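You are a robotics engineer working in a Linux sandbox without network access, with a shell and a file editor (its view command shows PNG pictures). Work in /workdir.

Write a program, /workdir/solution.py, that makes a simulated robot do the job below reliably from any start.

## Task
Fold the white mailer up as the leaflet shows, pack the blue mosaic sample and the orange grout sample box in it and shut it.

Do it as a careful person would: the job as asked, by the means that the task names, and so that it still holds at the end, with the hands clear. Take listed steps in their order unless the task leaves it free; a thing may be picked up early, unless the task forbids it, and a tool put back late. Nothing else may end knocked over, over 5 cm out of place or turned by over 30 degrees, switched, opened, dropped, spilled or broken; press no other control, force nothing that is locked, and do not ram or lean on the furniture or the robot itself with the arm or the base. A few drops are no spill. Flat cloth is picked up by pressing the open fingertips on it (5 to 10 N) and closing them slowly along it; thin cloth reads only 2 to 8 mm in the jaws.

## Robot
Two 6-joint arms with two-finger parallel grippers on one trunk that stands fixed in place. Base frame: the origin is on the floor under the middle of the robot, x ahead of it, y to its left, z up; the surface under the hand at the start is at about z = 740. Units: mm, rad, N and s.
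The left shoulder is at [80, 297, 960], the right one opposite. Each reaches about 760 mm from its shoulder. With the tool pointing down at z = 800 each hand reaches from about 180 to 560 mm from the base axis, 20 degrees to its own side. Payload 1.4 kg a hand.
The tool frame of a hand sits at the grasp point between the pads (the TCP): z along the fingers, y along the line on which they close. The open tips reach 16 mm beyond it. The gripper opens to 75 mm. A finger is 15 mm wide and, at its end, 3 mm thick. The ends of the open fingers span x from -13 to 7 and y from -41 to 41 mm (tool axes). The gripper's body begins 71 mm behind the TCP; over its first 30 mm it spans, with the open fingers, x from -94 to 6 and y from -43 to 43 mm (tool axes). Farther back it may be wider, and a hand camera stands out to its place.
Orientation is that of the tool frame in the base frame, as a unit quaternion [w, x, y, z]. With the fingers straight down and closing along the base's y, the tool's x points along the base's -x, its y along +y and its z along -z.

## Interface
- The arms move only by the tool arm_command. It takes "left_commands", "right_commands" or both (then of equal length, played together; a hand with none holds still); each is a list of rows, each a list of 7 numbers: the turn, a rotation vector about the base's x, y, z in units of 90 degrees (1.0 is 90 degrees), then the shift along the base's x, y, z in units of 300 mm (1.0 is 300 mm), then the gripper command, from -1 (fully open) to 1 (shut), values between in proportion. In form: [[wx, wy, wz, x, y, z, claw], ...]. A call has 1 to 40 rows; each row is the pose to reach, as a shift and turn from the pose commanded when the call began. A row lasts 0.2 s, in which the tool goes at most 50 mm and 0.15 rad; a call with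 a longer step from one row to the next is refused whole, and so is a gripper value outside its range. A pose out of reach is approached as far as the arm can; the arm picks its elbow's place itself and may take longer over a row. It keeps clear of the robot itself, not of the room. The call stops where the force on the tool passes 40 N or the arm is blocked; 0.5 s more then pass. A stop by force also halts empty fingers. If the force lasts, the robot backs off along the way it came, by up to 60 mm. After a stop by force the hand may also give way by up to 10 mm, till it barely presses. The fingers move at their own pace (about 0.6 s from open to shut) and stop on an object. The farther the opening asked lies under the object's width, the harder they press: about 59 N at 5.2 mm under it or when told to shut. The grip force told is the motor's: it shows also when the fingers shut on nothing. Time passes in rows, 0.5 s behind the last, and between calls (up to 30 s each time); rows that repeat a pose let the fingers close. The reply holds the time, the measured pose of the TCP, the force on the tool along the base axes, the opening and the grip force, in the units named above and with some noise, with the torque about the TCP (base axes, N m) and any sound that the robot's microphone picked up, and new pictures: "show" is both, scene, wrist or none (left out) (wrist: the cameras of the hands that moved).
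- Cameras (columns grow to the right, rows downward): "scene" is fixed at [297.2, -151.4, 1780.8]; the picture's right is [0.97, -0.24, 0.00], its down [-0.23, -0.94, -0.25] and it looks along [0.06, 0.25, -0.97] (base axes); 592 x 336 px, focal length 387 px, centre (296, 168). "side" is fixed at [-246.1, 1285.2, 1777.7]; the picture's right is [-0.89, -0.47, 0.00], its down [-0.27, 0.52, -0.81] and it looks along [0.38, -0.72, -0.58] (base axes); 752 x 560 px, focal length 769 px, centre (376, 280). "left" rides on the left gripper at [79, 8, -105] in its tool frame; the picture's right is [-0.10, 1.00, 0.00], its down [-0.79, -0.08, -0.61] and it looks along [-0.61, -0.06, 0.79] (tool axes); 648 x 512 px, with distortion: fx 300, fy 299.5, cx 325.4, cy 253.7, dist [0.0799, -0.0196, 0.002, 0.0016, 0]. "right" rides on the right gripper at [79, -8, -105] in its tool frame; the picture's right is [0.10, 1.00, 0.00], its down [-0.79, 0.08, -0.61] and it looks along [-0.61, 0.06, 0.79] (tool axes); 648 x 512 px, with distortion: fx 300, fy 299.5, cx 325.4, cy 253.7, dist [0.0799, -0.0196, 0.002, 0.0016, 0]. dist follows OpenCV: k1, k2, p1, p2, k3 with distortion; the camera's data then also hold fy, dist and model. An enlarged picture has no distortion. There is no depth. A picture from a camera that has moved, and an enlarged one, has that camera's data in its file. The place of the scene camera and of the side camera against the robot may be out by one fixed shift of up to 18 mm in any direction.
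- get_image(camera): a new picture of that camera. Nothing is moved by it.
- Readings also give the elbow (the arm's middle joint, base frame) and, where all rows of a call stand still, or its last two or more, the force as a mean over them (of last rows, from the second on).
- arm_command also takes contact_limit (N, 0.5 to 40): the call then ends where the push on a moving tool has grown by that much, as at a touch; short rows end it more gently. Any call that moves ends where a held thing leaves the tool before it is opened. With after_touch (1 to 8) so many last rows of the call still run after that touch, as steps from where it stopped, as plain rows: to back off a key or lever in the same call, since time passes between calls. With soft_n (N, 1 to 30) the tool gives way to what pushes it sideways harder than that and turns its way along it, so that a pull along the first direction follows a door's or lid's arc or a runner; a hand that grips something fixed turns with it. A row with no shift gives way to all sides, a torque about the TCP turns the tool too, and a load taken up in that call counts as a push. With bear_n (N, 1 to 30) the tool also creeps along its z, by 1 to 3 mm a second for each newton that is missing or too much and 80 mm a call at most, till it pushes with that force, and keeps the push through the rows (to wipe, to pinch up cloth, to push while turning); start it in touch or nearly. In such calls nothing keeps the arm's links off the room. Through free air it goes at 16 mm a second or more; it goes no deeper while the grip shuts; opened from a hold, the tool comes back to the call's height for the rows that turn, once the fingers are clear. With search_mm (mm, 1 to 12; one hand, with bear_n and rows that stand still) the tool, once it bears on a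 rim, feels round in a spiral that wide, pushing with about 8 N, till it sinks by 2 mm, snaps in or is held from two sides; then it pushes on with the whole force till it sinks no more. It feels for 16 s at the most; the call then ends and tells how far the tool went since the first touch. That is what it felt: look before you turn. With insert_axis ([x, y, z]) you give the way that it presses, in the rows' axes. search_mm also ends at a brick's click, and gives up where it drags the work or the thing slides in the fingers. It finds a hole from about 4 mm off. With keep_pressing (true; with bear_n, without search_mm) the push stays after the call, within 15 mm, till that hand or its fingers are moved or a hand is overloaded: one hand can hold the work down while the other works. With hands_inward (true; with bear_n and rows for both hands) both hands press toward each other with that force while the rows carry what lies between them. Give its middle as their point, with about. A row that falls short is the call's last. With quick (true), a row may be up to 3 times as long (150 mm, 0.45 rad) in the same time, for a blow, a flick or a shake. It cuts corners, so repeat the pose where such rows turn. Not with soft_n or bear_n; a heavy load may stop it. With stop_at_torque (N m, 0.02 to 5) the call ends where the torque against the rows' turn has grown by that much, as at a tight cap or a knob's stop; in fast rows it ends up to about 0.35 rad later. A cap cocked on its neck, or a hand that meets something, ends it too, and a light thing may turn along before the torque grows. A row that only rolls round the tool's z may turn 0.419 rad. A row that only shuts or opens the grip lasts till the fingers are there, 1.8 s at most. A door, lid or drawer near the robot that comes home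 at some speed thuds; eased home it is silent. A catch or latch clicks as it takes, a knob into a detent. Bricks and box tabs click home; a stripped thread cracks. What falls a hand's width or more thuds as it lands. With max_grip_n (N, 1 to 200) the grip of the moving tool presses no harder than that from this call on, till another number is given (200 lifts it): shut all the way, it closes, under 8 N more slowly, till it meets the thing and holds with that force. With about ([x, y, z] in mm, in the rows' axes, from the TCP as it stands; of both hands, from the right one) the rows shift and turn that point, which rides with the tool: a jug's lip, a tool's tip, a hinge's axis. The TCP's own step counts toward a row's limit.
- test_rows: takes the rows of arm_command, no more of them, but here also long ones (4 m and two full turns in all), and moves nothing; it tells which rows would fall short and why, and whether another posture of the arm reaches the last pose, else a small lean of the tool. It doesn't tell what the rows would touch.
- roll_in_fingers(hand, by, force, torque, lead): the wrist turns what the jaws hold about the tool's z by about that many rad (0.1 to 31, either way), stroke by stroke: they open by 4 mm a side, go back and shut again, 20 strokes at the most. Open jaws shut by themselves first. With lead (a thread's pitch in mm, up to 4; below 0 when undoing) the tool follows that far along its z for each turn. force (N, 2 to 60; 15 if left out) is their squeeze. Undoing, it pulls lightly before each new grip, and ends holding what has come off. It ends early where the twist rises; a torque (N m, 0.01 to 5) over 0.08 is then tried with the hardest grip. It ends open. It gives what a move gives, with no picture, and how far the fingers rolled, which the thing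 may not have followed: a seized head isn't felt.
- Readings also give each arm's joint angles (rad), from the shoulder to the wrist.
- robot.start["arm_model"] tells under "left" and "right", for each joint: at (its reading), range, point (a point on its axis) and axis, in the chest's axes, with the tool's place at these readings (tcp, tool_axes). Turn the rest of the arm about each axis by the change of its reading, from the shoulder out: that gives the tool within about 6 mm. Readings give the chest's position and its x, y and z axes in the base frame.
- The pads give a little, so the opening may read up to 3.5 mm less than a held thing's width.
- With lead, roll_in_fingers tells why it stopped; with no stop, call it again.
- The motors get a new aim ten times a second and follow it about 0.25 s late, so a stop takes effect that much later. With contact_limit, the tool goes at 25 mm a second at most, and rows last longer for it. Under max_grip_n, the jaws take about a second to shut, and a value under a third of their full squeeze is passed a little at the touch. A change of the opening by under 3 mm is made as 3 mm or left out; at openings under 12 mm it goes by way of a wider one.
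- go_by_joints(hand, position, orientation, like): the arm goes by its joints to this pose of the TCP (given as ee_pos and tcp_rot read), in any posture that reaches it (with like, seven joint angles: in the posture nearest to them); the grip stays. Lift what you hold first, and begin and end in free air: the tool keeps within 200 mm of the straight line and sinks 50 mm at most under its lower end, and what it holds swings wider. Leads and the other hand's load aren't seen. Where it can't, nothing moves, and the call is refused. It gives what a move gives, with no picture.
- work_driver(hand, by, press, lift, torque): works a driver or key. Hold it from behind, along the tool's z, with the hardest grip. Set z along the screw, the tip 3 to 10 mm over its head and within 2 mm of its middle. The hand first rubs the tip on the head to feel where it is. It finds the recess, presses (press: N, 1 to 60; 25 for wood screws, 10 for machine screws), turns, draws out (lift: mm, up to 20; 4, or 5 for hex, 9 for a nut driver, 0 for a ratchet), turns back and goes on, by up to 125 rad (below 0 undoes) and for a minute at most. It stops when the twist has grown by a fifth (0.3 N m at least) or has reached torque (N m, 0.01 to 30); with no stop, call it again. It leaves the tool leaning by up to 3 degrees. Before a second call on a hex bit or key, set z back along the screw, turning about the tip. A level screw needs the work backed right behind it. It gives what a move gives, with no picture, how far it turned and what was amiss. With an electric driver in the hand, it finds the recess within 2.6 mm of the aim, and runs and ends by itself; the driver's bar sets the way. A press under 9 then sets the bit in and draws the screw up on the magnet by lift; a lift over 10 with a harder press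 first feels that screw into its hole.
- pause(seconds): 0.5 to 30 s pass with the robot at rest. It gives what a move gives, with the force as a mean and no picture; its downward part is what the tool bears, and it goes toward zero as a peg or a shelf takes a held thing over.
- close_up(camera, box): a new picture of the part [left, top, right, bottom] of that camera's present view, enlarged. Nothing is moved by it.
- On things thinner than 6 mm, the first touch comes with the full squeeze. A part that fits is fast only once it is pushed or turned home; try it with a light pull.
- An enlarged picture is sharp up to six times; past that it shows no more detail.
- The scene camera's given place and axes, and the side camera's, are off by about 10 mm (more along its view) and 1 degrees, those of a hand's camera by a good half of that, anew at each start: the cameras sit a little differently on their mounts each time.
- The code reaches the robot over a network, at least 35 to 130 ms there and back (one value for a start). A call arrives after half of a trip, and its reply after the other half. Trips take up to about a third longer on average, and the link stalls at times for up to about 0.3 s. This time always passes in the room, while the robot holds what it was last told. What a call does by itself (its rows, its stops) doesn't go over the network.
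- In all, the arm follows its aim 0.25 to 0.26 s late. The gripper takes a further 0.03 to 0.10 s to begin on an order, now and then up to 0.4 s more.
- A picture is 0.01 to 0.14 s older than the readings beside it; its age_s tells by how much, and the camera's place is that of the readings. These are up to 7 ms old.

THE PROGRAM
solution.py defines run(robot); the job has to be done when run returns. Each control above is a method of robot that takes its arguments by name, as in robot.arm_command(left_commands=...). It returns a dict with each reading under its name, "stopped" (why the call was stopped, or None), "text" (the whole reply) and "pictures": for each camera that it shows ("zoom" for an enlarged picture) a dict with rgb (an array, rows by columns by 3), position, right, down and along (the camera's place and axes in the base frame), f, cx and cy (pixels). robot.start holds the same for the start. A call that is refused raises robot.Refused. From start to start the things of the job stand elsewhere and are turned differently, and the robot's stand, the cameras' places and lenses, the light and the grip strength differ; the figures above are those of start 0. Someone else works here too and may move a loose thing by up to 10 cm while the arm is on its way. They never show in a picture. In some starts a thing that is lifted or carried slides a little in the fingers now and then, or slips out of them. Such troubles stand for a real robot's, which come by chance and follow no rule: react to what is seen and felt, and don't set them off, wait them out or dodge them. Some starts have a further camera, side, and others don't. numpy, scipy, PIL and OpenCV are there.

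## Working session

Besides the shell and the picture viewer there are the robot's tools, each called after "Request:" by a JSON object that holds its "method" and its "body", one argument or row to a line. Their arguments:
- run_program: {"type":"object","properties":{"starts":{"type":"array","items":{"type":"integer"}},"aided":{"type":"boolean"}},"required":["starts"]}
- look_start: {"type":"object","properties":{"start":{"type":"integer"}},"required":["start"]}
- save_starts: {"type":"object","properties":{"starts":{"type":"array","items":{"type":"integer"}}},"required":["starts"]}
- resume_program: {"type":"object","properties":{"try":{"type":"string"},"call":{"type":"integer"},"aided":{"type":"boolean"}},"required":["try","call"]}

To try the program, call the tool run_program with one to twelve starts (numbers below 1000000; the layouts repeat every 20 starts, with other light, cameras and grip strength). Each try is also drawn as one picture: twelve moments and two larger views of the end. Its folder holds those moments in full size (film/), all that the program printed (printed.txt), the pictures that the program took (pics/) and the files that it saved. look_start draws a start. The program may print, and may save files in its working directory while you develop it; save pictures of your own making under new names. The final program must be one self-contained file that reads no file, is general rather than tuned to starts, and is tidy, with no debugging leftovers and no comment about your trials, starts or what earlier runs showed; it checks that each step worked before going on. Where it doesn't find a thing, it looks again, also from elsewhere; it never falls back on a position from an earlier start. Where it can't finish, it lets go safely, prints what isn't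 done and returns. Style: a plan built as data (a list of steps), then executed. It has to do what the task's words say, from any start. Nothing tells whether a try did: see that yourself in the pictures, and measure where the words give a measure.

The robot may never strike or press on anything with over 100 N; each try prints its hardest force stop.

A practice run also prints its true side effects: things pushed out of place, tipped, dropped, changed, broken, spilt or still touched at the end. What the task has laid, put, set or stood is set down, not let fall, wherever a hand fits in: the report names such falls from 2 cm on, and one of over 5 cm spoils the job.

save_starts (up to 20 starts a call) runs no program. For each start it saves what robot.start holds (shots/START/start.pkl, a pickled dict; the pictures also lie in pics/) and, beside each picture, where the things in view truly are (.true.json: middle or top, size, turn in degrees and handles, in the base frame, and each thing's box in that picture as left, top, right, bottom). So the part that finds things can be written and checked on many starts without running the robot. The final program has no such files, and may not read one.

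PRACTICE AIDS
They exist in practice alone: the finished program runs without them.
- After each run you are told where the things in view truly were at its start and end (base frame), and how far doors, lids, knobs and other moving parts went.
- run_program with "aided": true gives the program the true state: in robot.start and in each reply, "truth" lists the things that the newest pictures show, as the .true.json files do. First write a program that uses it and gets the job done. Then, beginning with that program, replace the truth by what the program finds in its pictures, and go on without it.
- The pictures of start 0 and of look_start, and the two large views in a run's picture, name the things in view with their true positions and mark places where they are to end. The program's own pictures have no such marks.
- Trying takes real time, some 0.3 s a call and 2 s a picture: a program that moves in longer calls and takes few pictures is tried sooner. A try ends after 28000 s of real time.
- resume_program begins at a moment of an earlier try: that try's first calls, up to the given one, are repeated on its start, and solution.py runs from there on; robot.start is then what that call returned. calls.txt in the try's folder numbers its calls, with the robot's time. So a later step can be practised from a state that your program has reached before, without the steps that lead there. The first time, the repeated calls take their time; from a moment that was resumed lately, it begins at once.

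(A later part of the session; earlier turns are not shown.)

```bash
cd /workdir/dev; cat job.py folds.py
```

```text
# ---------------------------------------------------------------- moving among the things

OTHER = {"left": "right", "right": "left"}
SIGN = {"left": 1, "right": -1, "back": 1, "front": -1}
PARK = {"left": vec(0.9, -0.1, 1.5, 1.3, 0, 0), "right": vec(-0.9, -0.1, 1.5, 1.3, 0, 0)}
DEPTH = np.r_[-FINGER[:, 2], -FINGER[:, 2], np.full(len(PALM) + 18, 200.0)]
NO_PUSH = np.zeros(6)


def wrench(*loads):
    """The push of forces that act at offsets from the middle of the fingertips."""
    return np.r_[sum(f for _, f in loads), sum(cross(r, f) for r, f in loads)]


class Bench(Rig):
    """The robot with what it knows of the things on the table."""
    flap_hold = None

    def __init__(self, robot):
        super().__init__(robot)
        self.mailer, self.held, self.leaflet, self.board = None, None, 2000.0, None
        self.dice = np.random.default_rng(0)

    def balls(self, side, q=None, jaws=None):
        hand = self.hands[side]
        q = hand.q if q is None else q
        return arm_balls(side, q + hand.drift(q, hand.error), hand.gap if jaws is None else jaws)

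    def rooms(self, side, q, jaws, frames, other, touching=()):
        """The room that each ball of an arm has to each thing."""
        balls = self.balls(side, q, jaws)
        P, r = balls[:, :3], balls[:, 3]
        rooms = {"table": P[:, 2] - TABLE - r,
                 "trunk": trunk_room(balls),
                 "leaflet": (self.leaflet - P[:, 0]) * 0.8 + (P[:, 2] - TABLE) * 0.6 - r}
        if self.board is not None:
            rooms["samples"] = block_distance(P, self.board - (90, 70, 50), self.board + (90, 70, 0)) - r
        if other is not None:
            rooms["other arm"] = (cdist(P, other[:, :3]) - other[:, 3]).min(1) - r - 15
        for name, frame_ in frames.items():
            rooms[name] = panel_distance(name, frame_, P) - r + 1000 * (DEPTH < 200) * (name in touching)
        return rooms

    def margin(self, side, tip, R, jaws, mailer, touching=(), other=None):
        """How safely a hand can work in this pose, in mm; parts near the fingertips need less room."""
        q = self.hands[side].posture(tip, R)
        if slack(q) < 0:
            return -100 + 100 * max(slack(q), -1), "reach"
        scale, deep = np.clip(80 / DEPTH, 1, 4), DEPTH > 12
        rooms = self.rooms(side, q, jaws, mailer.frames(), other, touching)
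        bend = math.pi + math.atan2(60, 245) - q[2], q[2] - 0.6
        return min((100 * min(slack(q), *bend), "reach"), *(((room * scale)[deep].min(), name) for name, room in rooms.items()))

    def choose(self, side, options, poses, touching=(), enough=18):
        """The first option whose poses (tip, axes, jaws, mailer) leave enough room, else the roomiest."""
        best, other = (-1e9, None, None), self.balls(OTHER[side])
        for option in options:
            worst = (1e9, None)
            for pose in poses(*option):
                worst = min(worst, self.margin(side, *pose, touching, other))
                if worst[0] <= best[0]:
                    break
            if worst[0] > best[0]:
                best = (*worst, option)
            if best[0] >= enough:
                break
        if best[0] < -6:
            raise Trouble("the %s hand has no room to work (%s)" % (side, best[1]))
        self.chosen = best
        return best[2]

    def route(self, side, goal, jaws):
        """Postures that lead to the goal through free air."""
        hand, frames, other = self.hands[side], self.mailer.frames(), self.balls(OTHER[side])
        reach = vec(450, 450, 400, 260, 190, 110)

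        def room(q):
            return min(r.min() for r in self.rooms(side, q, jaws, frames, other).values())

        def length(a, b):
            return np.linalg.norm((b - a) * reach)

        ends = [(q, room(q) - 2) for q in (hand.q, goal)]

        def free(a, b, wanted):
            t, total = 0.0, length(a, b) + 1e-6
            while t < 1:
                q = a + t * (b - a)
                spare = room(q) - min(wanted, *(r + 0.03 * length(q, end) for end, r in ends))
                if spare < 0:
                    return False
                t += max(8, 0.8 * spare) / total
            return True

        for wanted in (28, 18, 10):
            if free(hand.q, goal, wanted):
                return [goal]
            shares, spreads = self.dice.uniform(-0.1, 1.1, (260, 1)), self.dice.uniform(0.1, 0.7, (260, 1))
            vias = hand.q + shares * (goal - hand.q) + spreads * (self.dice.normal(size=(260, 6)) * 0.6 + (0, -0.4, -0.5, 0, 0, 0))
            vias = sorted(np.clip(vias, Q_MIN + 0.15, Q_MAX - 0.15), key=lambda q: length(hand.q, q) + length(q, goal))
            firsts, lasts = [], []
            for q in (q for q in vias if q[2] > 0.7 and room(q) > wanted):
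                first, last = free(hand.q, q, wanted), free(q, goal, wanted)
                if first and last:
                    return [q, goal]
                for way in [[q, b] for b in lasts[:6] if first] + [[a, q] for a in firsts[:6] if last]:
                    if free(*way, wanted):
                        return way + [goal]
                firsts, lasts = firsts + [q] * first, lasts + [q] * last
        raise Trouble("the %s hand finds no free way" % side)

    def fly(self, side, tip, R, jaws, **options):
        q = self.hands[side].posture(tip, R)
        if slack(q) < 0:
            raise Trouble("the %s hand cannot reach %s" % (side, np.round(tip)))
        self.swing(side, self.route(side, q, max(jaws, self.hands[side].gap)), jaws, **options)
        self.hands[side].goal = tip, R

    def park(self, side):
        if np.abs(self.hands[side].q - PARK[side]).max() > 0.1:
            self.swing(side, self.route(side, PARK[side], self.hands[side].gap))

    def go(self, side, *stops, **options):
        self.move({side: stops}, **options)

    def wait(self, seconds):
        self.call("pause", seconds=seconds)

    def let_go(self, side, jaws, back):
        """Opens the jaws where they stand and draws the hand back by that vector."""
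        self.anchor(side)
        self.go(side, (None, None, jaws, NO_PUSH), rest=2)
        hand = self.hands[side]
        tip, R = hand.goal
        ends = [(tip + back, rot(share * cross(R[:, 2], DOWN)) @ R) for share in (0, 0.15, 0.3, 0.5)]
        self.go(side, next((end for end in ends if slack(hand.posture(*end)) > 0.03), (tip + back / 3, R)), step=20, rest=0)

    def carry(self, side, name):
        """Notes how the hand holds a wall, so that its readings tell where the mailer is."""
        (tip, R), (F, t) = self.hands[side].pose(), self.mailer.frames()[name]
        self.held = side, name, R.T @ F, R.T @ (t - tip)

    def feel(self):
        """Updates the mailer's place from the hand that holds it."""
        side, name, F, t = self.held
        tip, R = self.hands[side].pose()
        _, point, way, _ = PANELS[name]
        F, t, hinge, along = R @ F, tip + R @ t, vec(*point, 1.5), cross(UP, vec(*way, 0))
        heading = math.degrees(math.atan2(cross(along, F @ along)[2], along @ F @ along))
        place = vec(*(F @ hinge + t - rz(heading) @ hinge)[:2], heading)
        angle = Crease(Mailer(place), name).angle_of(F @ vec(*way, 0))
        self.mailer = self.mailer.but({name: angle} if name == "front" else {}, place=place)
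        return self.mailer

    def holding(self, mailer, press=0.0):
        """The holding hand's stop for that state of the mailer, bearing on the wall's foot with press."""
        _, name, F0, t0 = self.held
        (F, t), crease = mailer.frames()[name], Crease(mailer, name)
        R = F @ F0.T
        tip = t - R @ t0
        spring = cross(crease.out, UP) * crease.stiffness * 40 * (name == "front")
        return tip, R, None, wrench((crease.at(0.7 * crease.locate(tip)[0], 0) - tip, press * DOWN)) + np.r_[0, 0, 0, spring]


# ---------------------------------------------------------------- folding

FLIPS = (1, -1)

PIN = 12.0


def jaw(crease, roll, inner, gap):
    """The middle of the fingertips when the one on the crease's inner side stands at inner."""
    return inner + crease.ray(roll) * gap / 2


def pinch_ear(bench, wall):
    """Lifts the wall's left ear off the table: one fingertip pins the card, the other bears on the ear's edge."""
    side, name, along, slant, top = "left", "left %s ear" % wall, 90 * SIGN[wall], -2.5, 34
    hand, crease = bench.hands[side], Crease(bench.mailer, name)
    lean, flip = bench.choose(side, product((0, -10, 10, -20, 20), FLIPS), lambda lean, flip: [
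        (jaw(crease, a, crease.at(along, -3, 0, 3), 66), crease.axes(a, lean, flip), 66, bench.mailer) for a in (slant, top)], PANELS)

    def stop(inner, roll, gap, jaws=None, pin=0.0, rest=0.0, pull=0.0):
        half = crease.ray(roll) * gap / 2
        return inner + half, crease.axes(roll, lean, flip), jaws, wrench((-half, pin * DOWN), (half, rest * DOWN - pull * crease.out))

    def inner():
        return hand.pose()[0] - crease.ray(slant) * hand.gap / 2

    bench.fly(side, *stop(crease.at(along, -3, 0, 45), slant, 66)[:2], 66)
    bench.go(side, stop(crease.at(along, -3, 0, 9), slant, 66))
    bench.settle(side, within=0.8)
    if not bench.touch(side, DOWN, 15, 4):
        raise Trouble("the blank was not felt")
    bench.go(side, stop(inner(), slant, 66, None, 22, 3))
    while hand.grip < 2 and hand.jaws > 55:
        bench.go(side, (None, None, hand.jaws - 3.2), rest=3)
    bench.go(side, (None, None, None, stop(inner(), slant, 62, None, 24, 2, 6)[3]))
    if hand.grip < 10:
        bench.go(side, (None, None, hand.jaws - 3.2), rest=3)
    bench.note("squeeze", side)
    pivot = inner()
    bench.go(side, *[stop(pivot, a, hand.gap, None, 22, -0.5, 6) for a in range(1, top + 1, 3)], turn=1.6)
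    bench.note("rolled", side)
    bench.wait(3)
    bench.let_go(side, WIDE, 40 * crease.ray(top + 60))
    bench.look({name: 17})
    if bench.mailer.angles[name] < 9:
        raise Trouble("the ear did not come up")


def raise_wall(bench, wall, top, place):
    """Takes the raised ear by its edges and turns the wall up with it; on the way the blank slides to place."""
    side, along, slant, start = "left", 127, -3.0, bench.mailer
    hand, far = bench.hands[side], max(0, place[0] - start.place[0]) * (wall == "back")
    carry = 22 + far / 7
    share = [(slant, 0), (12, 0), (22, 0.3 if far > 40 else 0), (carry + 1, 1), (top, 1)]
    course = [(a, np.interp(a, *zip(*share))) for a in np.arange(slant, 22, 4)]
    course += [(np.interp(t, [s for _, s in share[2:4]], [22, carry + 1]), t) for t in np.linspace(share[2][1], 1, 8)]
    course += [(a, 1) for a in np.linspace(carry + 1, top, 8)[1:]]

    def stage(roll, t):
        mailer = start.but({wall: roll - slant}, place=start.place + t * (place - start.place))
        return Crease(mailer, wall), mailer

    def poses(lean, flip):
        for roll, t in course[::-4]:
            crease, mailer = stage(roll, t)
            yield crease.at(along, 33, roll - slant, 3), crease.axes(roll, lean, flip), 56, mailer

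    lean, flip = bench.choose(side, product((0, 10, -10, 20, -20), FLIPS), poses, (wall, "left %s ear" % wall, "left outer", "left wing"))
    crease = Crease(start, wall)
    R = crease.axes(slant, lean, flip)
    bench.fly(side, crease.at(along, 32, 0, 55), R, 70)
    bench.go(side, (crease.at(along, 32, 0, 9), R))
    bench.settle(side)
    if not bench.touch(side, DOWN, 15, 4):
        raise Trouble("the blank was not felt")
    height = crease.locate(hand.pose()[0])[2]
    bench.go(side, (crease.at(along, 32.5, 0, height), R, 0, 3 * DOWN), rest=3, max_grip_n=50)
    bench.note("edge grip", side)
    if not 51 < hand.gap < 58:
        raise Trouble("the ear is not between the fingers")
    _, radius, height = crease.locate(hand.pose()[0])
    stops = []
    for roll, t in course[1:]:
        crease, _ = stage(roll, t)
        stops.append((crease.at(along, radius, roll - slant, height), crease.axes(roll, lean, flip), None,
                      wrench((-30 * crease.ray(roll), (1.5 + 4 * max(0, roll - carry) / 40) * DOWN))))
    bench.go(side, *stops, step=8, turn=3)
    bench.settle(side, within=2)
    bench.note("raised", side)
    bench.mailer = stage(top, 1)[1]
    bench.look(moved=12)
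    if bench.mailer.angles[wall] < 0.8 * top:
        raise Trouble("the %s wall did not come up" % wall)


def pin_floor(bench):
    """Holds the floor down with the left hand's fingertips."""
    side, mailer = "left", bench.mailer
    spot = mailer.at(-25, 10, CARD)
    option = bench.choose(side, product((-25, -15, -35), (15, 30), (180, 225)), lambda *option: [
        (spot, mailer.axes(*option), 0, mailer.but({"back": a})) for a in (mailer.angles["back"], 108)], ("floor",))
    bench.fly(side, spot + 40 * UP, mailer.axes(*option), 0)
    bench.go(side, (spot + 5 * UP,), (spot, None, None, 15 * DOWN), step=20)


def bend_back_wall(bench):
    """Takes the lid by its wing and bends the back wall so far over that it stands upright by itself afterwards."""
    side, hand, now = "right", bench.hands["right"], bench.mailer.angles["back"]
    crease = Crease(bench.mailer, "back")
    along, radius, lean = bench.choose(side, [(-106, 103, -69), (-108, 100, -66), (-108, 110, -72), (-100, 100, -72)], lambda along, radius, lean: [
        (crease.at(along, radius, a), crease.axes(a - 90, lean, -1), CARD, bench.mailer.but({"back": a})) for a in (now, 149)],
        ("lid", "right wing"), 14)
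    tip, R = crease.at(along, radius, now), crease.axes(now - 90, lean, -1)
    bench.fly(side, tip - 62 * R[:, 2], R, 34)
    bench.go(side, (tip,), step=20)
    bench.settle(side)
    bench.go(side, (None, None, 0), rest=3, max_grip_n=200)
    bench.note("wing grip", side)
    if hand.gap < 1:
        raise Trouble("the wing is not between the fingers")
    along, *way = crease.locate(hand.pose()[0])
    radius = math.hypot(*way)
    bench.let_go("left", WIDE, 50 * unit(0.25 * UP - bench.hands["left"].pose()[1][:, 2]))
    pin_floor(bench)
    bench.look(moved=15)
    crease = Crease(bench.mailer, "back")

    def stop(angle, torque, lid=0):
        hinge, across = crease.at(-90, 63, angle), torque / 63
        tip = crease.at(along, 63, angle) + (radius - 63) * crease.ray(angle + lid)
        down = np.interp(angle, (70, 95, 110, 130, 150), (1, 6, 2 * across, 0.9 * across, 0.45 * across))
        return tip, crease.axes(angle + lid - 90, lean, -1), None, wrench((hinge - tip, across * crease.ray(angle + 90) - down * crease.ray(angle)))

    def bending(angle):
        return 1.75 * angle + 75 + 38 * max(0, angle - 136)

    for a in (62, 75, 90, 104):
        bench.go(side, stop(a, bending(a)), step=10, turn=4)
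    bench.let_go("left", 0, bench.mailer.way(-50, 130, 60))
    bench.park("left")
    for a in (115, 127, 138, 144, 149):
        bench.go(side, stop(a, bending(a)), step=10, turn=4)
    bench.wait(6)
    bench.truth("held", ["scene"])
    bench.go(side, *[stop(a, 4.4 * (a - 88), -5 * (a < 95)) for a in range(140, 89, -10)], step=10, turn=4)
    bench.note("back", side); bench.truth("", ["scene"])
    bench.let_go(side, 30, -62 * hand.pose()[1][:, 2])
    bench.look({"back": 87, "lid": -4})


def take_wall(bench, side):
    """Takes the front wall by its faces; the other hand then lets go."""
    hand, mailer, s = bench.hands[side], bench.mailer, SIGN[side]
    crease, now = Crease(mailer, "front"), mailer.angles["front"]
    options = product((66, 72, 60), (15, 20, 10), (-1,)) if side == "left" else product((-68, -62), (-40, -30, -50), FLIPS)
    along, lean, flip = bench.choose(side, options, lambda along, lean, flip: [
        (crease.at(along, 36, a) - back * crease.axes(a - 90, lean, flip)[:, 2], crease.axes(a - 90, lean, flip), jaws, mailer.but({"front": a}))
        for a, jaws, back in [(now, 28, 0), (now, 28, 50), (90, CARD, 0)]], ("front", "right front ear"), 11)
    tip, R = crease.at(along, 36, now), crease.axes(now - 90, lean, flip)
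    bench.fly(side, tip - 50 * R[:, 2], R, 28)
    bench.go(side, (tip,), step=20)
    bench.settle(side)
    bench.go(side, (None, None, 0), rest=3, max_grip_n=50)
    bench.note("face grip", side)
    if hand.gap < 1:
        raise Trouble("the front wall is not between the fingers")
    tip, R = hand.goal = hand.pose()
    now = crease.angle_of(R[:, 1] * np.sign(R[:, 1] @ crease.ray(now + 90))) - 90
    shift = -(tip - crease.origin) @ crease.ray(now + 90) / sind(now)
    bench.mailer = mailer.but({"front": now}, place=mailer.place + shift * crease.out * (1, 1, 0))
    bench.carry(side, "front")
    bench.go(side, bench.holding(bench.mailer, 3))
    helper = bench.hands[OTHER[side]]
    bench.let_go(helper.side, min(helper.gap + 20, WIDE), 50 * unit(0.25 * UP - helper.pose()[1][:, 2]))
    bench.note("taken %.0f shift %.1f" % (now, shift), side)


def slide(bench, place, angle=None):
    """Slides the floor to place while the held front wall turns to that angle; then bears down so that the floor stays there."""
    side, start = bench.held[0], bench.feel()
    hand, first = bench.hands[side], start.angles["front"]
    stages = [start.but({"front": first + t * ((angle or first) - first)}, place=start.place + t * (place - start.place)) for t in np.linspace(0, 1, 9)]
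    bench.go(side, *[bench.holding(stage, 3) for stage in stages], step=12, turn=4)
    bench.settle(side, within=2)
    for _ in range(3):
        height = hand.pose()[0][2]
        hand.goal, hand.way = (hand.pose()[0], hand.goal[1]), np.zeros(6)
        bench.go(side, (None, None, None, bench.holding(stages[-1], PIN)[3]))
        if hand.pose()[0][2] > height - 1.5:
            break
    hand.goal = hand.pose()[0], hand.goal[1]
    bench.feel()
    bench.carry(*bench.held[:2])
    bench.note("pinned", side)


def tip_on(mailer, name, along, radius, R):
    """Where the shut fingertips stand when they touch the panel's outer face there."""
    crease, angle = Crease(mailer, name), mailer.angles[name]
    way, balls = crease.ray(angle + 90), fingers(0)
    balls = balls[balls[:, 2] > -5]
    return crease.at(along, radius, angle, -CARD / 2) - way * (balls[:, :3] @ R.T @ way + balls[:, 3]).max()


def folding(mailer, name, lever):
    """The force that folds the panel on, at that distance from its crease."""
    crease, angle = Crease(mailer, name), mailer.angles[name]
    return crease.ray(angle + 90) * crease.stiffness * (0.4 * max(angle, 0) + 17) / lever


EAR_LEANS = {"left back ear": {0: (-10, 32, 247), 105: (-15, 30, 247), 150: (-42, 30, 247)},
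             "left front ear": {0: (12, 30, 265)},
             "right back ear": {0: (5, -58, 190), 105: (-45, -45, 135), 145: (-45, -30, 112)},
             "right front ear": {0: (-25, -45, 270), 105: (0, -45, 247), 145: (0, -32, 228)}}


def fold_ear(bench, side, wall):
    """Pushes an ear in by its foot, so far that it springs back only to square."""
    mailer, name = bench.feel(), "%s %s ear" % (side, wall)
    first, leans = mailer.angles[name], EAR_LEANS[name]

    def stop(angle, *change):
        stage = mailer.but({name: angle})
        R = mailer.axes(*[np.interp(angle, list(leans), lean) + c for lean, c in zip(zip(*leans.values()), change)])
        height = np.interp(angle, (0, 95, 150), (17, 27, 14))
        return tip_on(stage, name, SIGN[wall] * (64 + height), 42, R), R, 0, folding(stage, name, 42), stage

    def entry(*change):
        tip, R = stop(first, *change)[:2]
        tip = tip - 11 * Crease(mailer, name).ray(first + 90)
        return tip - 50 * R[:, 2], tip, R

    angles = [first + 10, 35, 60, 85, 105, 122, 138, 150, 155]
    change = bench.choose(side, product((0, 7, -7), (0, 7, -7), (0, 12, -12)), lambda *change: [
        (tip, R, 0, stage) for tip, R, _, _, stage in (stop(a, *change) for a in angles[::-1])]
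        + [(tip, entry(*change)[2], 0, mailer) for tip in entry(*change)[:2]], (name,), 14)
    above, behind, R = entry(*change)
    bench.fly(side, above, R, 0)
    bench.go(side, (behind,), step=20, rest=0)
    bench.track(side, [stop(a, *change)[:4] for a in angles], 2, step=12)
    bench.truth("ear", ["scene"])
    bench.wait(5)
    bench.go(side, *[(*stop(a, *change)[:3], NO_PUSH) for a in (135, 115, 95)], step=12, rest=0)
    bench.let_go(side, 0, -75 * stop(95, *change)[1][:, 2])
    bench.look({name: 91})
    if bench.mailer.angles[name] < 72:
        raise Trouble("the %s does not stay in" % name)


def stand_back_wall(bench):
    """Presses the left back ear down by its top edge, which draws the back wall upright."""
    side, name, mailer = "left", "left back ear", bench.feel()
    first, last = (Crease(mailer.but({"back": a}), name).at(123, 28, mailer.angles[name]) for a in (mailer.angles["back"], 93))
    R = mailer.axes(*bench.choose(side, product((-20, -27), (0, 8), (270, 260)), lambda *option: [
        (last, mailer.axes(*option), 0, mailer.but({"back": 93}))], (name,), 14))
    bench.fly(side, first + 25 * UP, R, 0)
    bench.go(side, (first + 4 * UP,), step=20)
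    bench.settle(side)
    bench.go(side, (first, None, None, DOWN), (last, None, None, mailer.way(-1.2, 0, -3)), step=4, rest=2)
    bench.note("stood", side); bench.truth("stood", ["scene"])
    bench.let_go(side, 0, mailer.way(-12, 0, 40))
    bench.look({"back": 89})
    if bench.mailer.angles["back"] < 84:
        raise Trouble("the back wall does not stand upright")


def roll_side(bench, side):
    """Gets under the tilted side and sweeps it up; then one finger backs the outer wall and the other rolls the inner wall in."""
    holder, hand, s = OTHER[side], bench.hands[side], SIGN[side]
    parts = outer, top, inner, *_ = [side + " " + name for name in ("outer", "top", "inner", "front ear", "back ear")]

    def stop(rise, curl, along, lean, flip):
        share = np.interp(curl, (0, 24, 111, 158, 180), (0, 12, 99, 99, 67))
        stage = bench.mailer.but({outer: rise, top: share, inner: curl - share}, tilt=0)
        crease = Crease(stage, outer)
        upper = Crease(stage, inner).at(along, np.interp(curl, (100, 150), (41, 47)), curl - share, -3.5)
        if curl < 50:
            roll, gap, backing = -56, np.interp(rise, (30, 80), (0, 70)), 0
            force = unit(folding(stage, inner, 1)) * np.linalg.norm(folding(stage, outer, 100))
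        else:
            _, out, up = crease.locate(upper)
            roll = np.interp(curl, (125, 155, 180), (0, 9, 5)) - math.degrees(math.atan2(max(0, up - 38), 3 - out))
            gap = (3 - out) / cosd(roll) + max(0, sind(roll)) * (64 - up) - CARD
            force = unit(folding(stage, inner, 1)) * np.interp(curl, (50, 110, 160), (1.8, 3.3, 3.8))
            backing = np.interp(curl, (50, 140), (1.5, 3.5))
        half = crease.ray(roll) * (gap + CARD) / 2
        return upper + half, crease.axes(roll, lean, flip), gap, wrench((-half, force), (half, -backing * crease.out)), stage

    def entry(along, lean, flip):
        crease = Crease(flat, outer)
        return [(crease.at(along, out, 0, up), crease.axes(-56, lean, flip), 0) for out, up in ((160, 60), (140, 37), (99, 35))]

    course = [(rise, 0.3 * rise) for rise in (28, 41, 54, 66, 78, 90)] + [(90, curl) for curl in (40, 55, 70, 85, 100, 115, 130, 145, 158)]
    flat = bench.feel()
    bench.go(holder, bench.holding(flat), bench.holding(flat.but(tilt=13 * s)), step=5, turn=2)
    bench.settle(holder)
    flat = bench.feel()
    option = bench.choose(side, product((-8, -2), (-29, -33, -36), (s,)), lambda *option: [(*pose, flat) for pose in entry(*option)] + [
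        (tip, R, gap, stage) for tip, R, gap, _, stage in (stop(*key, *option) for key in course[::-2])], parts, 14)
    bench.mailer = flat.but(tilt=13 * s)
    bench.fly(side, *entry(*option)[0])
    bench.go(side, *entry(*option)[1:], step=12, rest=0)
    bench.truth("under", ["scene"])
    bench.mailer = flat
    bench.move({holder: [bench.holding(flat), bench.holding(flat, PIN)], side: [(None, None, None, UP)]}, step=5, turn=2)
    bench.feel()
    bench.track(side, [stop(*key, *option)[:4] for key in course], 2, step=12)
    tip, R, _, _, stage = stop(90, 180, *option)
    bench.go(side, (tip, R, 0, NO_PUSH), step=20, rest=5, max_grip_n=20)
    bench.note("closed", side); bench.truth("closed", ["scene"])
    if hand.gap > 11.5:
        bench.go(side, (None, None, 0), rest=3, max_grip_n=200)
    bench.mailer = stage.but({top: 69, inner: 111})
    if hand.gap > 11.5:
        raise Trouble("the %s inner wall is not down" % side)


def seat_side(bench, side):
    """Presses the rolled wall down with the palm, while the jaws keep its tabs over their slots, till both click."""
    hand, wanted = bench.hands[side], bench.clicks + 2
    crease = Crease(bench.mailer, side + " outer")
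    R = crease.axes(0, -47, SIGN[side])

    def press(height, force, jaws=None):
        tip = crease.at(16, crease.locate(hand.pose()[0])[1], 0, height)
        bench.go(side, (tip, R, jaws, wrench((-55 * crease.along, force * DOWN))), step=10, turn=4, rest=2)
        bench.note("press %d" % force, side); bench.truth("", ["scene"])

    for _ in range(3):
        bench.go(side, (None, None, 15, NO_PUSH), max_grip_n=200)
        press(25, 0)
        bench.go(side, (None, None, 0), rest=6, max_grip_n=6)
        for force in (9, 14, 19):
            press(16, force)
        height = crease.locate(hand.pose()[0])[2]
        for force in (18, 23, 27, 31):
            if bench.clicks < wanted:
                press(height - 1, force, 16)
        press(height, 2)
        if bench.clicks >= wanted:
            bench.mailer = bench.mailer.but({side + " top": 88, side + " inner": 92})
            return
    raise Trouble("the %s tabs do not click" % side)


def note_side_grip(bench, side):
    """The jaws have squared that side wall; their readings tell where the mailer is."""
    bench.anchor(side)
    tip, R = bench.hands[side].goal
    across = R[:, 1] * np.sign(R[:, 1] @ bench.mailer.way(0, 1, 0))
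    heading = math.degrees(math.atan2(-across[0], across[1]))
    foot = rz(heading) @ vec(bench.mailer.locate(tip)[0], SIGN[side] * 99.6, 0)
    bench.mailer = bench.mailer.but(place=(*(tip - foot)[:2], heading))
    bench.carry(side, side + " outer")
    bench.note("holds", side); bench.truth("holds", ["scene"])


def hold_side(bench, side):
    """Leaves the mailer to the hand that has just rolled that side; the other hand lets go."""
    hand, helper = bench.hands[side], bench.hands[OTHER[side]]
    crease = Crease(bench.mailer, side + " outer")
    bench.go(side, (crease.at(-6, crease.locate(hand.pose()[0])[1], 0, 23), crease.axes(0, -29, SIGN[side]), 15, NO_PUSH), step=10, turn=4, max_grip_n=200)
    bench.go(side, (None, None, 0), rest=3)
    bench.let_go(helper.side, 28, 75 * unit(0.5 * UP - helper.pose()[1][:, 2]))
    note_side_grip(bench, side)


def take_side(bench, side):
    """Takes a finished side wall from above."""
    crease = Crease(bench.mailer, side + " outer")
    tip, R = crease.at(-6, -3.4, 0, 30), crease.axes(0, -22, SIGN[side])
    bench.fly(side, tip - 60 * R[:, 2], R, 36)
    bench.go(side, (tip,), step=15)
    bench.settle(side)
    bench.go(side, (None, None, 0), rest=4, max_grip_n=200)
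    if not 5 < bench.hands[side].gap < 13:
        raise Trouble("the %s wall is not between the fingers" % side)
    note_side_grip(bench, side)
```

```bash
cd /workdir/dev; cat close.py dev2.py dry2.py
```

```text
# ---------------------------------------------------------------- packing and shutting

def release(bench, side):
    """Lets go of a wall and takes the hand out of the way."""
    hand = bench.hands[side]
    bench.go(side, (hand.pose()[0], hand.pose()[1], None, NO_PUSH), rest=0, max_grip_n=200)
    bench.let_go(side, min(hand.gap + 18, WIDE), 80 * unit(UP - hand.pose()[1][:, 2]))
    if bench.held and bench.held[0] == side:
        bench.held = None


def pack(bench, name):
    """Takes a sample by its long sides and sets it down on the mailer's floor."""
    side, hand, kind = "right", bench.hands["right"], SAMPLES[name]
    width, offset, lean = kind["size"][1], -8, -25

    def grasp(foot, heading, lift=0):
        spot = Mailer((*foot[:2], heading))
        return spot.at(offset, 0, foot[2] - TABLE + 6.5 + lift), spot.axes(lean, 0, 180)

    foot, heading = bench.samples[name]
    turns = sorted(((heading + 90) % 180 - 90 + k for k in (0, 180, -180)), key=lambda a: abs(a - 60))
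    heading, = bench.choose(side, product(turns), lambda a: [(*grasp(foot, a, 50), WIDE, bench.mailer)], (), 5)
    bench.fly(side, *grasp(foot, heading, 60), WIDE)
    bench.go(side, grasp(foot, heading, 20), step=20)
    bench.settle(side)
    bench.go(side, grasp(foot, heading), step=8)
    bench.settle(side)
    bench.go(side, (None, None, 0), rest=5, max_grip_n=kind["grip"])
    bench.note("sample grip", side)
    if abs(hand.gap - width) > 5:
        raise Trouble("the %s is not between the fingers" % name)
    mailer = bench.mailer
    goal, square = mailer.at(4, kind["across"], CARD), mailer.place[2]
    beside = mailer.at(-20, -165, foot[2] - TABLE)
    bench.go(side, (*grasp(foot, heading, 30), None, kind["weight"] * UP), grasp(beside, square, 30), grasp(beside, square, 68),
             grasp(mailer.at(-20, kind["across"], CARD), square, 77), grasp(goal, square, 74), step=25)
    bench.settle(side)
    bench.note("over the box", side); bench.truth("over", ["scene"])
    bench.go(side, grasp(goal, square, 10), step=15)
    bench.settle(side)
    bench.go(side, (*grasp(goal, square, -0.5), None, NO_PUSH), step=4, rest=2)
    bench.note("set down", side)
    bench.let_go(side, width + 12, mailer.way(-12, 0, 85))
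    bench.look()


def pin_wall(bench, side):
    """Holds the mailer down with the fingertips on top of that side wall."""
    mailer, s = bench.mailer, SIGN[side]
    spot = mailer.at(0, s * 100, 67)
    R = mailer.axes(*bench.choose(side, product((0, -15), (s * 30, s * 38), (180, 180 + s * 30, 180 + s * 60)), lambda *option: [
        (spot, mailer.axes(*option), 0, mailer.but({"lid": a})) for a in (0, 30, 60)], [side + " " + name for name in ("outer", "top", "inner")]))
    bench.fly(side, spot + 30 * UP, R, 0)
    bench.go(side, (spot + 6 * UP,), step=15)
    bench.settle(side)
    bench.go(side, (spot, None, None, mailer.way(0, -2 * s, -20)), rest=2)
    bench.note("pin", side)
    if bench.hands[side].pose()[0][2] < spot[2] - 8:
        raise Trouble("the %s wall is not under the fingers" % side)


def fold_wing(bench, side):
    """One finger pushes the wing round while the other backs the lid, so far that the wing springs back only to square."""
    hand, mailer, name = bench.hands[side], bench.mailer, side + " wing"
    crease = Crease(mailer, name)

    def stop(angle, lean, yaw):
        stage = mailer.but({name: angle})
        forward, inward = crease.ray(90 - yaw), crease.ray(180 - yaw)
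        R = frame(sind(lean) * inward - cosd(lean) * crease.along, cosd(lean) * inward + sind(lean) * crease.along)
        pusher = crease.at(199, 40, angle, -2) - forward * np.interp(angle, (40, 100), (3.5, 0))
        gap = max(0, (pusher - crease.origin) @ crease.up + np.interp(angle, (95, 115), (6, 1.5)))
        force = folding(stage, name, 40)
        backing = -min(0, force @ crease.up) * crease.up
        return pusher - forward * gap / 2, R, gap, wrench((forward * gap / 2, force), (-forward * gap / 2, backing)), stage

    def entry(*option):
        tip, R = stop(0, *option)[:2]
        return tip - 14 * crease.up - 45 * R[:, 2], tip - 14 * crease.up, R

    angles = [10, 30, 50, 70, 90, 105, 120, 135, 147, 157]
    option = bench.choose(side, product((55, 62, 48), (0, 6, -6, 12)), lambda *option: [
        (tip, R, gap, stage) for tip, R, gap, _, stage in (stop(a, *option) for a in angles[::-2])]
        + [(tip, entry(*option)[2], 0, mailer) for tip in entry(*option)[:2]], (name, "lid"), 16)
    outside, behind, R = entry(*option)
    bench.fly(side, outside, R, 0)
    bench.go(side, (behind,), step=20, rest=0)
    bench.track(side, [stop(a, *option)[:4] for a in angles], 2, step=12)
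    bench.wait(5)
    bench.note("wing", side); bench.truth("wing", ["scene"])
    tip, R, gap, _, _ = stop(100, *option)
    bench.go(side, (stop(135, *option)[0], R, stop(135, *option)[2], NO_PUSH), (tip, R, gap + 14), step=12)
    bench.go(side, (tip - 60 * R[:, 2],), step=20, rest=0)
    bench.look({name: 93})
    if bench.mailer.angles[name] < 87:
        raise Trouble("the %s does not stay in" % name)


def flap_stop(mailer, angle, lid, along, lean, flip, torque=0.0):
    """The stop of a hand that holds the flap at that angle and bears down along the lid."""
    stage = mailer.but({"flap": angle, "lid": lid})
    crease = Crease(stage, "flap")
    tip, twist = crease.at(along, 36, angle), torque * cross(crease.out, crease.up)
    push = wrench((crease.at(along, 0) - tip, -6 * crease.out - crease.up * torque / 124)) + np.r_[0, 0, 0, twist]
    return tip, crease.axes(angle - 90, lean, flip), None, push, stage


def take_flap(bench, side):
    """Steadies the lid by its tuck flap; a hand that held it before then lets go."""
    hand, mailer, s = bench.hands[side], bench.mailer, SIGN[side]
    now, lid = mailer.angles["flap"], mailer.angles["lid"]
    later = [(40, -4), (84, -8), (128, -16)] * (now < 45)
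    option = bench.choose(side, product((s * 66, s * 73), (s * 62, s * 72, s * 80, s * 88, s * 50), (-1, 1)), lambda *option: [
        (tip - back * R[:, 2], R, CARD, stage) for back in (0, 50)
        for tip, R, _, _, stage in (flap_stop(mailer, *key, *option) for key in [(now, lid), *later * (back == 0)])],
        ("flap",), 22)
    tip, R = flap_stop(mailer, now, lid, *option)[:2]
    bench.fly(side, tip - 50 * R[:, 2], R, 46)
    bench.go(side, (tip,), step=20)
    bench.settle(side)
    bench.go(side, (None, None, 0), rest=3, max_grip_n=200)
    bench.note("flap grip", side)
    if hand.gap < 1:
        raise Trouble("the flap is not between the fingers")
    if bench.flap_hold:
        other = bench.flap_hold[0]
        bench.go(other, (None, None, None, NO_PUSH), rest=0)
        bench.let_go(other, 30, -60 * bench.hands[other].pose()[1][:, 2])
    bench.flap_hold = side, option
    bench.go(side, flap_stop(mailer, now, lid, *option)[:4])


def fold_flap(bench):
    """Turns the tuck flap in the jaws, only so far that it stays springy and holds the lid later."""
    (side, option), mailer = bench.flap_hold, bench.mailer
    spring = Crease(mailer, "flap").stiffness
    bench.go(side, *[flap_stop(mailer, a, -a / 8, *option, spring * (17 + 0.4 * a))[:4] for a in range(8, 129, 20)], step=12, turn=5)
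    bench.wait(6)
    bench.note("flap", side); bench.truth("flap", ["scene"])
    bench.go(side, *[flap_stop(mailer, a, (60 - a) / 6, *option, spring * (a - 75))[:4] for a in (105, 90, 75)], step=12, turn=5)
    bench.look({"flap": 75, "lid": -3})
    if bench.mailer.angles["flap"] < 62:
        raise Trouble("the flap does not stay folded")


def leave_flap(bench):
    side = bench.flap_hold[0]
    bench.go(side, (None, None, None, NO_PUSH), rest=0)
    bench.let_go(side, 30, -60 * bench.hands[side].pose()[1][:, 2])
    bench.flap_hold = None
    bench.look()


def astride(mailer, slope, lean):
    """Tool axes with the jaws across the lid's front crease; the finger nearer the robot stands lower by slope degrees."""
    crease = Crease(mailer, "flap")
    return crease.axes(crease.angle_of(mailer.way(cosd(slope), 0, sind(slope))), lean, -1)


def tip_lid(bench):
    """Pushes the lid half way down, so that its wings enter and it stays leaning over the mailer."""
    side, mailer = "right", bench.mailer
    upright = 90 - mailer.angles["back"]

    def stop(angle, lean):
        stage = mailer.but({"lid": angle + upright})
        R = astride(mailer, max(0, angle - 20), lean)
        return tip_on(stage, "lid", 0, 103, R), R, 0, folding(stage, "lid", 103), stage

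    first, angles = mailer.angles["lid"] - upright, (8, 16, 24, 32, 40, 48)
    lean, = bench.choose(side, product((-45, -52, -38)), lambda lean: [
        (tip, R, 0, stage) for tip, R, _, _, stage in (stop(a, lean) for a in (first, *angles))], ("lid", "flap"), 22)
    tip, R = stop(first - 7, lean)[:2]
    bench.fly(side, tip - 55 * R[:, 2], R, 0)
    bench.go(side, (tip,), step=20, rest=0)
    bench.track(side, [stop(a, lean)[:4] for a in angles], 2.5, step=12)
    bench.wait(3)
    bench.go(side, *[(*stop(a, lean)[:3], NO_PUSH) for a in (36, 22)], step=12, rest=0)
    bench.let_go(side, 0, 50 * UP)
    bench.look({"lid": 29 + upright})


def shut_lid(bench):
    """One finger tucks the flap in behind the front wall while the other leads the lid down and then presses it home."""
    side, hand, mailer = "right", bench.hands["right"], bench.mailer
    upright, rest = 90 - mailer.angles["back"], mailer.angles["flap"]

    def stop(lid, flap, press, lean):
        stage = mailer.but({"lid": lid + upright, "flap": 90 if press else flap})
        crease = Crease(stage, "flap")
        reach = 28 if press else np.clip((3 - 36 * cosd(lid + flap)) / cosd(lid), 10, 28)
        first, second = crease.at(0, -reach, 0, -CARD / 2), crease.at(0, 36, flap, -CARD / 2)
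        tucking = crease.ray(flap + 90) * crease.stiffness * min(1.3 * (flap - rest), flap - rest + 8) / 36
        leading = press or max(0, 4 * (lid - start[0]) + 30 - np.linalg.norm(tucking) * (36 + 124 * cosd(flap))) / (124 - reach)
        if press:
            second, tucking = first + mailer.way(-40 * cosd(flap), 0, 40 * sind(flap)), 0 * UP
        R, half = crease.axes(crease.angle_of(second - first) + 180, lean, -1), (second - first) / 2
        push = wrench((-half, crease.up * leading), (half, tucking))
        return first + half + 6 * abs(sind(lean)) * crease.ray(crease.angle_of(half) - 90), R, 2 * np.linalg.norm(half), push, stage

    start = mailer.angles["lid"] - upright, rest, 0
    course = [(start[0] + t * (54 - start[0]), rest + u * (113 - rest), 0) for t, u in ((0.2, 0.24), (0.4, 0.48), (0.6, 0.72), (0.8, 0.9), (1, 1))]
    course += [(59, 114, 0), (64, 114, 0), (68, 108, 0)]
    home = [(71, -20, 3), (75, 0, 3), (82, 10, 4), (88, 12, 5), (90, 12, 10), (90, 12, 16)]
    lean, = bench.choose(side, product((-45, -52, -38)), lambda lean: [
        (tip, R, gap, stage) for tip, R, gap, _, stage in (stop(*key, lean) for key in [start, *course[::2], *home[::2]])], ("lid", "flap"), 22)
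    tip, R, gap, _, _ = stop(*start, lean)
    bench.fly(side, tip + 35 * UP, R, gap + 4)
    bench.go(side, (tip + 8 * UP,), step=15)
    bench.settle(side)
    bench.track(side, [stop(*key, lean)[:4] for key in course], 3.5, step=12, rest=1)
    bench.save("p")
    bench.track(side, [stop(*key, lean)[:4] for key in home], 2, step=12, rest=1)
    bench.wait(8)
    bench.let_go(side, hand.gap, 60 * UP)
    bench.look({"lid": 90 + upright, "flap": 88})


import pickle, base64, zlib, builtins, traceback
np.set_printoptions(precision=1,suppress=True,linewidth=190)
def print(*a,**k):
    with open('out.txt','a') as f: builtins.print(*a,file=f)
KEYS={'front wall':'front','back wall':'back','lid':'lid','tuck flap':'flap','lid flap':'flap','flap':'flap'}
for _s in('left','right'): KEYS.update({_s+' front ear':_s+' front ear',_s+' back ear':_s+' back ear',_s+' outer wall':_s+' outer',_s+' wall top':_s+' top',_s+' inner wall':_s+' inner',_s+' lid wing':_s+' wing'})
def short(angles): return ' '.join(''.join(w[0] for w in k.split()).upper()+('l' if k=='flap' else '')+'=%.1f'%v for k,v in sorted(angles.items()) if abs(v)>2)
class Dev(BASE if 'BASE' in globals() else Bench):
    n=0; pics=False; clicks=0
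    def call(s,name,**a):
        r=Rig.call(s,name,**a); s.n+=1
        if name in('arm_command','pause'):
            odd=[l for l in r['text'].split('\n') if l and not l.startswith(('left_','right_','t:','chest','left joints','right joints','stops so far'))]
            if odd: print('TEXT',s.n,odd,r['stopped'],r['left_ft_force'],r['right_ft_force'])
        return r
    def choose(s,side,*a,**k):
        o=Bench.choose(s,side,*a,**k); print('   choose',side,'%.0f'%s.chosen[0],s.chosen[1:]); return o
    def note(s,tag,side):
        x=s.hands[side]; p,R=x.pose(); B=rz(s.mailer.place[2])
        print(s.n,'  ',tag,side[0],'tip',B.T@(p-s.mailer.at(0,0,0)),'err',B.T@(p-x.goal[0]),'rot',np.degrees(B.T@rotvec(R@x.goal[1].T)),'F',B.T@x.felt(),'gap',x.gap,'grip',x.grip)
    verbose=False
    def peek(s,tag,side):
        if s.verbose: s.note(tag,side); s.truth('',['scene'])
    def zoom(s,cam,P,mm):
        c=s.views[cam]; Q=(P-c['position'])@axes_of(c); u,v=project(c,Q); H,W=c['shape'][:2]; b=min(H/2,c['f']*mm/Q[2]/2); a=b*W/H
        u=np.clip(u,a,W-a); v=np.clip(v,b,H-b)
        return s.call('close_up',camera=cam,box=[int(u-a),int(v-b),int(u+a),int(v+b)])
    def truth(s,tag='',cams=None,mm=430):
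        if 'MOCK' in globals(): return
        T={}; s.shots={}
        for cam in cams or list(s.views):
            r=s.zoom(cam,s.mailer.at(30,0,70),mm); T.update({t['name']:t for t in r.get('truth',[])}); s.shots[cam]=r['pictures'].get('zoom')
        ang={KEYS.get(n[13:],n):t['now'] for n,t in T.items() if 'now' in t}; m=T.get('white mailer'); place=None; s.T=T
        if m:
            place=vec(*m['centre'][:2],m['yaw']+90); f=Mailer((0,0,0),{**s.mailer.angles,**ang}).frames(); A=[];Bs=[]
            for n,t in T.items():
                k=KEYS.get(n[13:]); mid={'front':(-95.4,0),'back':(95.5,0),'lid':(189,0),'outer':(0,134.5),'top':(0,169.5),'inner':(0,204)}.get(k and k.split()[-1])
                if mid and abs(ang.get(k,0))<3: A.append((f[k][0]@vec(mid[0],mid[1]*(-1 if 'right' in k else 1),1.5)+f[k][1])[:2]); Bs.append(t['centre'][:2])
            if len(A)>=2:
                A=np.array(A+[(0,0)]); Bs=np.array(Bs+[m['centre'][:2]]); a=A-A.mean(0); b=Bs-Bs.mean(0); yaw=np.degrees(np.arctan2((a[:,0]*b[:,1]-a[:,1]*b[:,0]).sum(),(a*b).sum()))
                if abs(yaw-place[2])<1: place[2]=yaw
            if not hasattr(s,'bias'): s.bias=s.mailer.place-place; s.pivot=place[:2].copy()
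            place=vec(*s.toframe(vec(*place[:2],0))[:2],place[2]+s.bias[2])
        print(s.n,'t=%.0f'%s.reply.get('t',0),tag,'box',place,'off',None if m is None else (place-s.mailer.place,m['centre'][2],m['tilt']),short(ang))
        return place,ang
    def toframe(s,p):
        o=vec(*getattr(s,'pivot',(397,145)),0); return o+vec(*s.bias[:2],0)+rz(s.bias[2])@(vec(*p)-o)
    def look(s,expect=(),moved=4):
        s.mailer=s.mailer.but(expect)
        if 'MOCK' in globals(): return
        prior=s.mailer; place,ang=s.truth('look',list(s.views))
        s.mailer=s.mailer.but(ang,place=s.mailer.place if place is None else place)
        s.spot()
        if getattr(s,'held',None): s.carry(*s.held[:2])
        for h in s.hands: s.shots[h]=s.call('get_image',camera=h)['pictures'][h]
        pickle.dump(dict(shots=s.shots,prior=(prior.place,prior.angles),true=(s.mailer.place,s.mailer.angles),expect=dict(expect),bias=s.bias,hands={h:dict(x.__dict__) for h,x in s.hands.items()},T=s.T),open('look_%03d.pkl'%s.n,'wb'))
    def spot(s):
        if 'MOCK' in globals():
            T={t['name']:t for t in s.robot.start['truth']}; s.samples={n:(vec(*T[n]['centre'][:2],752),T[n]['yaw']) for n in SAMPLES}; return
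        if not hasattr(s,'samples'): s.samples={}
        for n,k in SAMPLES.items():
            if n in s.T:
                t=s.T[n]; s.samples[n]=(s.toframe(t['centre'])-k['size'][2]/2*UP,t['yaw']+s.bias[2]); p=s.mailer.locate(s.samples[n][0])
                if abs(p[1])<130: print('    ',n,p,'%.0f'%(s.samples[n][1]-s.mailer.place[2]),t.get('tilt'))
    def save(s,tag):
        d={k:v for k,v in s.__dict__.items() if k not in('robot','reply','hands','shots','T','dice','mailer')}; d['hands']={h:dict(x.__dict__) for h,x in s.hands.items()}; d['mailer']=(s.mailer.place,s.mailer.angles)
        pickle.dump(d,open('state_%s.pkl'%tag,'wb')); print('SAVED',tag,'call',s.n)
def dev(robot):
    if 'STATE' in globals():
        g=Dev.__new__(Dev); d=pickle.loads(zlib.decompress(base64.b64decode(STATE))); g.__dict__.update(d); g.robot=robot; g.reply=robot.start; g.dice=np.random.default_rng(0); g.mailer=Mailer(*d['mailer'])
        for h,v in d['hands'].items():
            x=Hand.__new__(Hand); x.__dict__.update(v); g.hands[h]=x
        if 'MOCK' not in globals():
            was={h:x.q for h,x in g.hands.items()}; g.wait(0.5)
            off=max(np.abs(x.q-was[h]).max() for h,x in g.hands.items()); print('resume off %.3f'%off); assert off<0.04
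        return g
    g=Dev(robot)
    g.views={k:{**{a:b for a,b in v.items() if a!='rgb'},'shape':v['rgb'].shape} for k,v in g.views.items()}
    T={t['name']:t for t in robot.start['truth']}; m=T['white mailer']; place=vec(*m['centre'][:2],m['yaw']+90); g.mailer=Mailer(place)
    g.leaflet=max(g.mailer.at(309,y,0)[0] for y in(-80,80))+10
    g.board=vec(*np.mean([T[n]['centre'][:2] for n in('blue mosaic sample','orange grout sample box')],0),772)
    if 'MOCK' in globals():
        g.samples={n:(vec(*T[n]['centre'][:2],752),T[n]['yaw']) for n in SAMPLES}; g.park('right'); return g
    rng=np.random.default_rng(1); shots={h:[] for h in SHOULDER}; DN=np.diag([-1.,1,-1])
    for h,o in (('right','left'),('left','right')):
        g.park(o); x=g.hands[h]
        while len(shots[h])<8:
            p=g.mailer.at(rng.uniform(-90,90),rng.uniform(-130,130),rng.uniform(60,120))
            R=rz(np.degrees(np.arctan2(*(p-SHOULDER[h])[1::-1])))@ry(rng.uniform(-40,25))@rx(rng.uniform(-35,35))@rz(rng.uniform(-100,100))@DN
            cam=p+R@vec(79,0,-121); al=R@vec(-0.61,0,0.79)
            if al[2]>-0.65 or g.margin(h,p,R,75,g.mailer)[0]<15: continue
            hit=rz(-g.mailer.place[2])@(cam+al*(740-cam[2])/al[2]-g.mailer.at(0,0,0))
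            if abs(hit[1])>150 or not -90<hit[0]<200: continue
            g.fly(h,p,R,75,show='wrist'); sh=shot_of(x,g.reply['pictures'][h],g.mailer.place)
            if sh: shots[h].append(sh); g.mailer.place=adjust(g,{k:v for k,v in shots.items() if v},g.mailer.place)
            else: print('no fit')
        print(h,'%.2f'%x.misfit,x.error[:6]*1e3,x.error[6:9],g.mailer.place)
    g.look(); g.save('cal')
    return g
def run(robot):
    g=dev(robot)
    try: exp(g)
    except Exception as e: print(traceback.format_exc()[-500:])
# dry run of solution.py on an ideal robot. dry2.py [-v] [-d] [layout numbers]  (-d draws /tmp/m.png at each note)
import sys,os,importlib.util,numpy as np,time,pickle,json,glob
D='/tmp/dry%d'%os.getpid(); os.makedirs(D,exist_ok=True); os.chdir(D)
sp=importlib.util.spec_from_file_location('solution','/workdir/solution.py'); S=importlib.util.module_from_spec(sp); sp.loader.exec_module(S); S.MOCK=True
exec(open('/workdir/dev/draw.py').read(),S.__dict__)
class Fake:
    start={}
    def __getattr__(s,n): return lambda **k: {'text':'','stopped':None,'pictures':{}}
class Any(float):
    __lt__=__gt__=__le__=__ge__=lambda s,o: s.ok
def send(g,aims,**o):
    g.n+=1; n=max(map(len,aims.values())); last={s:h.aim for s,h in g.hands.items()}; wp=wh=99; g.secs=getattr(g,'secs',0)+.6
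    for k in range(n):
        nxt={s:(aims[s][min(k,len(aims[s])-1)][0] if s in aims else last[s]) for s in last}
        g.secs+=.2*max(S.rows_between(s,last[s],nxt[s]) for s in aims)
        m=1+int(max(np.abs(nxt[s]-last[s]).max() for s in last)/0.08)
        for t in np.arange(1,m+1)/m:
            B={s:S.arm_balls(s,last[s]+t*(nxt[s]-last[s]),g.hands[s].gap) for s in last}; a,b=B.values()
            wp=min(wp,min((S.block_distance(B[s][:,:3],(-100,-450,795),(160,450,860))-B[s][:,3]).min() for s in aims))
            wh=min(wh,(S.cdist(a[:,:3],b[:,:3])-a[:,None,3]-b[None,:,3]).min())
        last=nxt
    if wp<15 or wh<12: S.print('!! call',g.n,'platform %.0f hands %.0f'%(wp,wh))
    for s,a in aims.items():
        h=g.hands[s]; h.aim,h.jaws=a[-1]; h.gap=max(h.jaws,0); h.q=h.posture(*h.goal); h.aim=h.q.copy(); h.grip=12
        if h.jaws<=0:
            who=[f.function for f in __import__('inspect').stack(0)]; h.gap=next((v for k,v in S.MOCKGAP.items() if k in who),0); h.grip=50
S.Dev.clicks=property(lambda s:2*s.n,lambda s,v:0)
def touch(g,side,way,far,*a,**k):
    h=g.hands[side]; g.move({side:[(h.goal[0]+way*min(far,6),None)]}); return True
S.Rig.send=send; S.Rig.touch=touch
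if not hasattr(S,'MOCKGAP'): S.MOCKGAP={}
S.MOCKGAP={'raise_wall':55,'take_wall':2.5,'slide':2.5,'pin':2.5,'hold_back':2.5,'roll_side':9,'pack':48,'take_flap':2.5,'take_side':9,'shift':9,'hold_side':9,'bend_back_wall':2.5,**S.MOCKGAP}
ims=[]; note=S.Dev.note
def note2(g,tag,side):
    if '-v' in sys.argv: note(g,tag,side)
    if '-d' in sys.argv: ims.append(S.draw(g.mailer,{s:(h.q,h.gap) for s,h in g.hands.items()},*getattr(S,'VIEW',(150,28)),size=380,text=tag))
S.Dev.note=note2
for n in [int(a) for a in sys.argv[1:] if a[0]!='-'] or [3]:
    if os.path.exists('out.txt'): os.remove('out.txt')
    F=Fake(); F.start=pickle.load(open(f'/workdir/shots/{n}/start.pkl','rb'))
    F.start['truth']=[t for f in glob.glob(f'/workdir/shots/{n}/pics/*.true.json') for t in json.load(open(f))['things']]
    if hasattr(S,'STATE'): sys.modules['solution']=S
    t=time.time(); S.run(F); o=open('out.txt').read() if os.path.exists('out.txt') else ''
    if '-v' in sys.argv: print(o)
    else:
        ch=[l.split() for l in o.split('\n') if l.startswith('   choose')]
        print(n,'%.0fs'%(time.time()-t),' '.join(c[2]+(':'+''.join(c[3:5])[2:9].strip("',(") if int(c[2])<8 else '') for c in ch),[l for l in o.split('\n') if l.startswith('!!') or 'Error' in l or 'Trouble:' in l])
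if ims: S.sheet(ims[-20:],5 if len(ims)>8 else 4)
```

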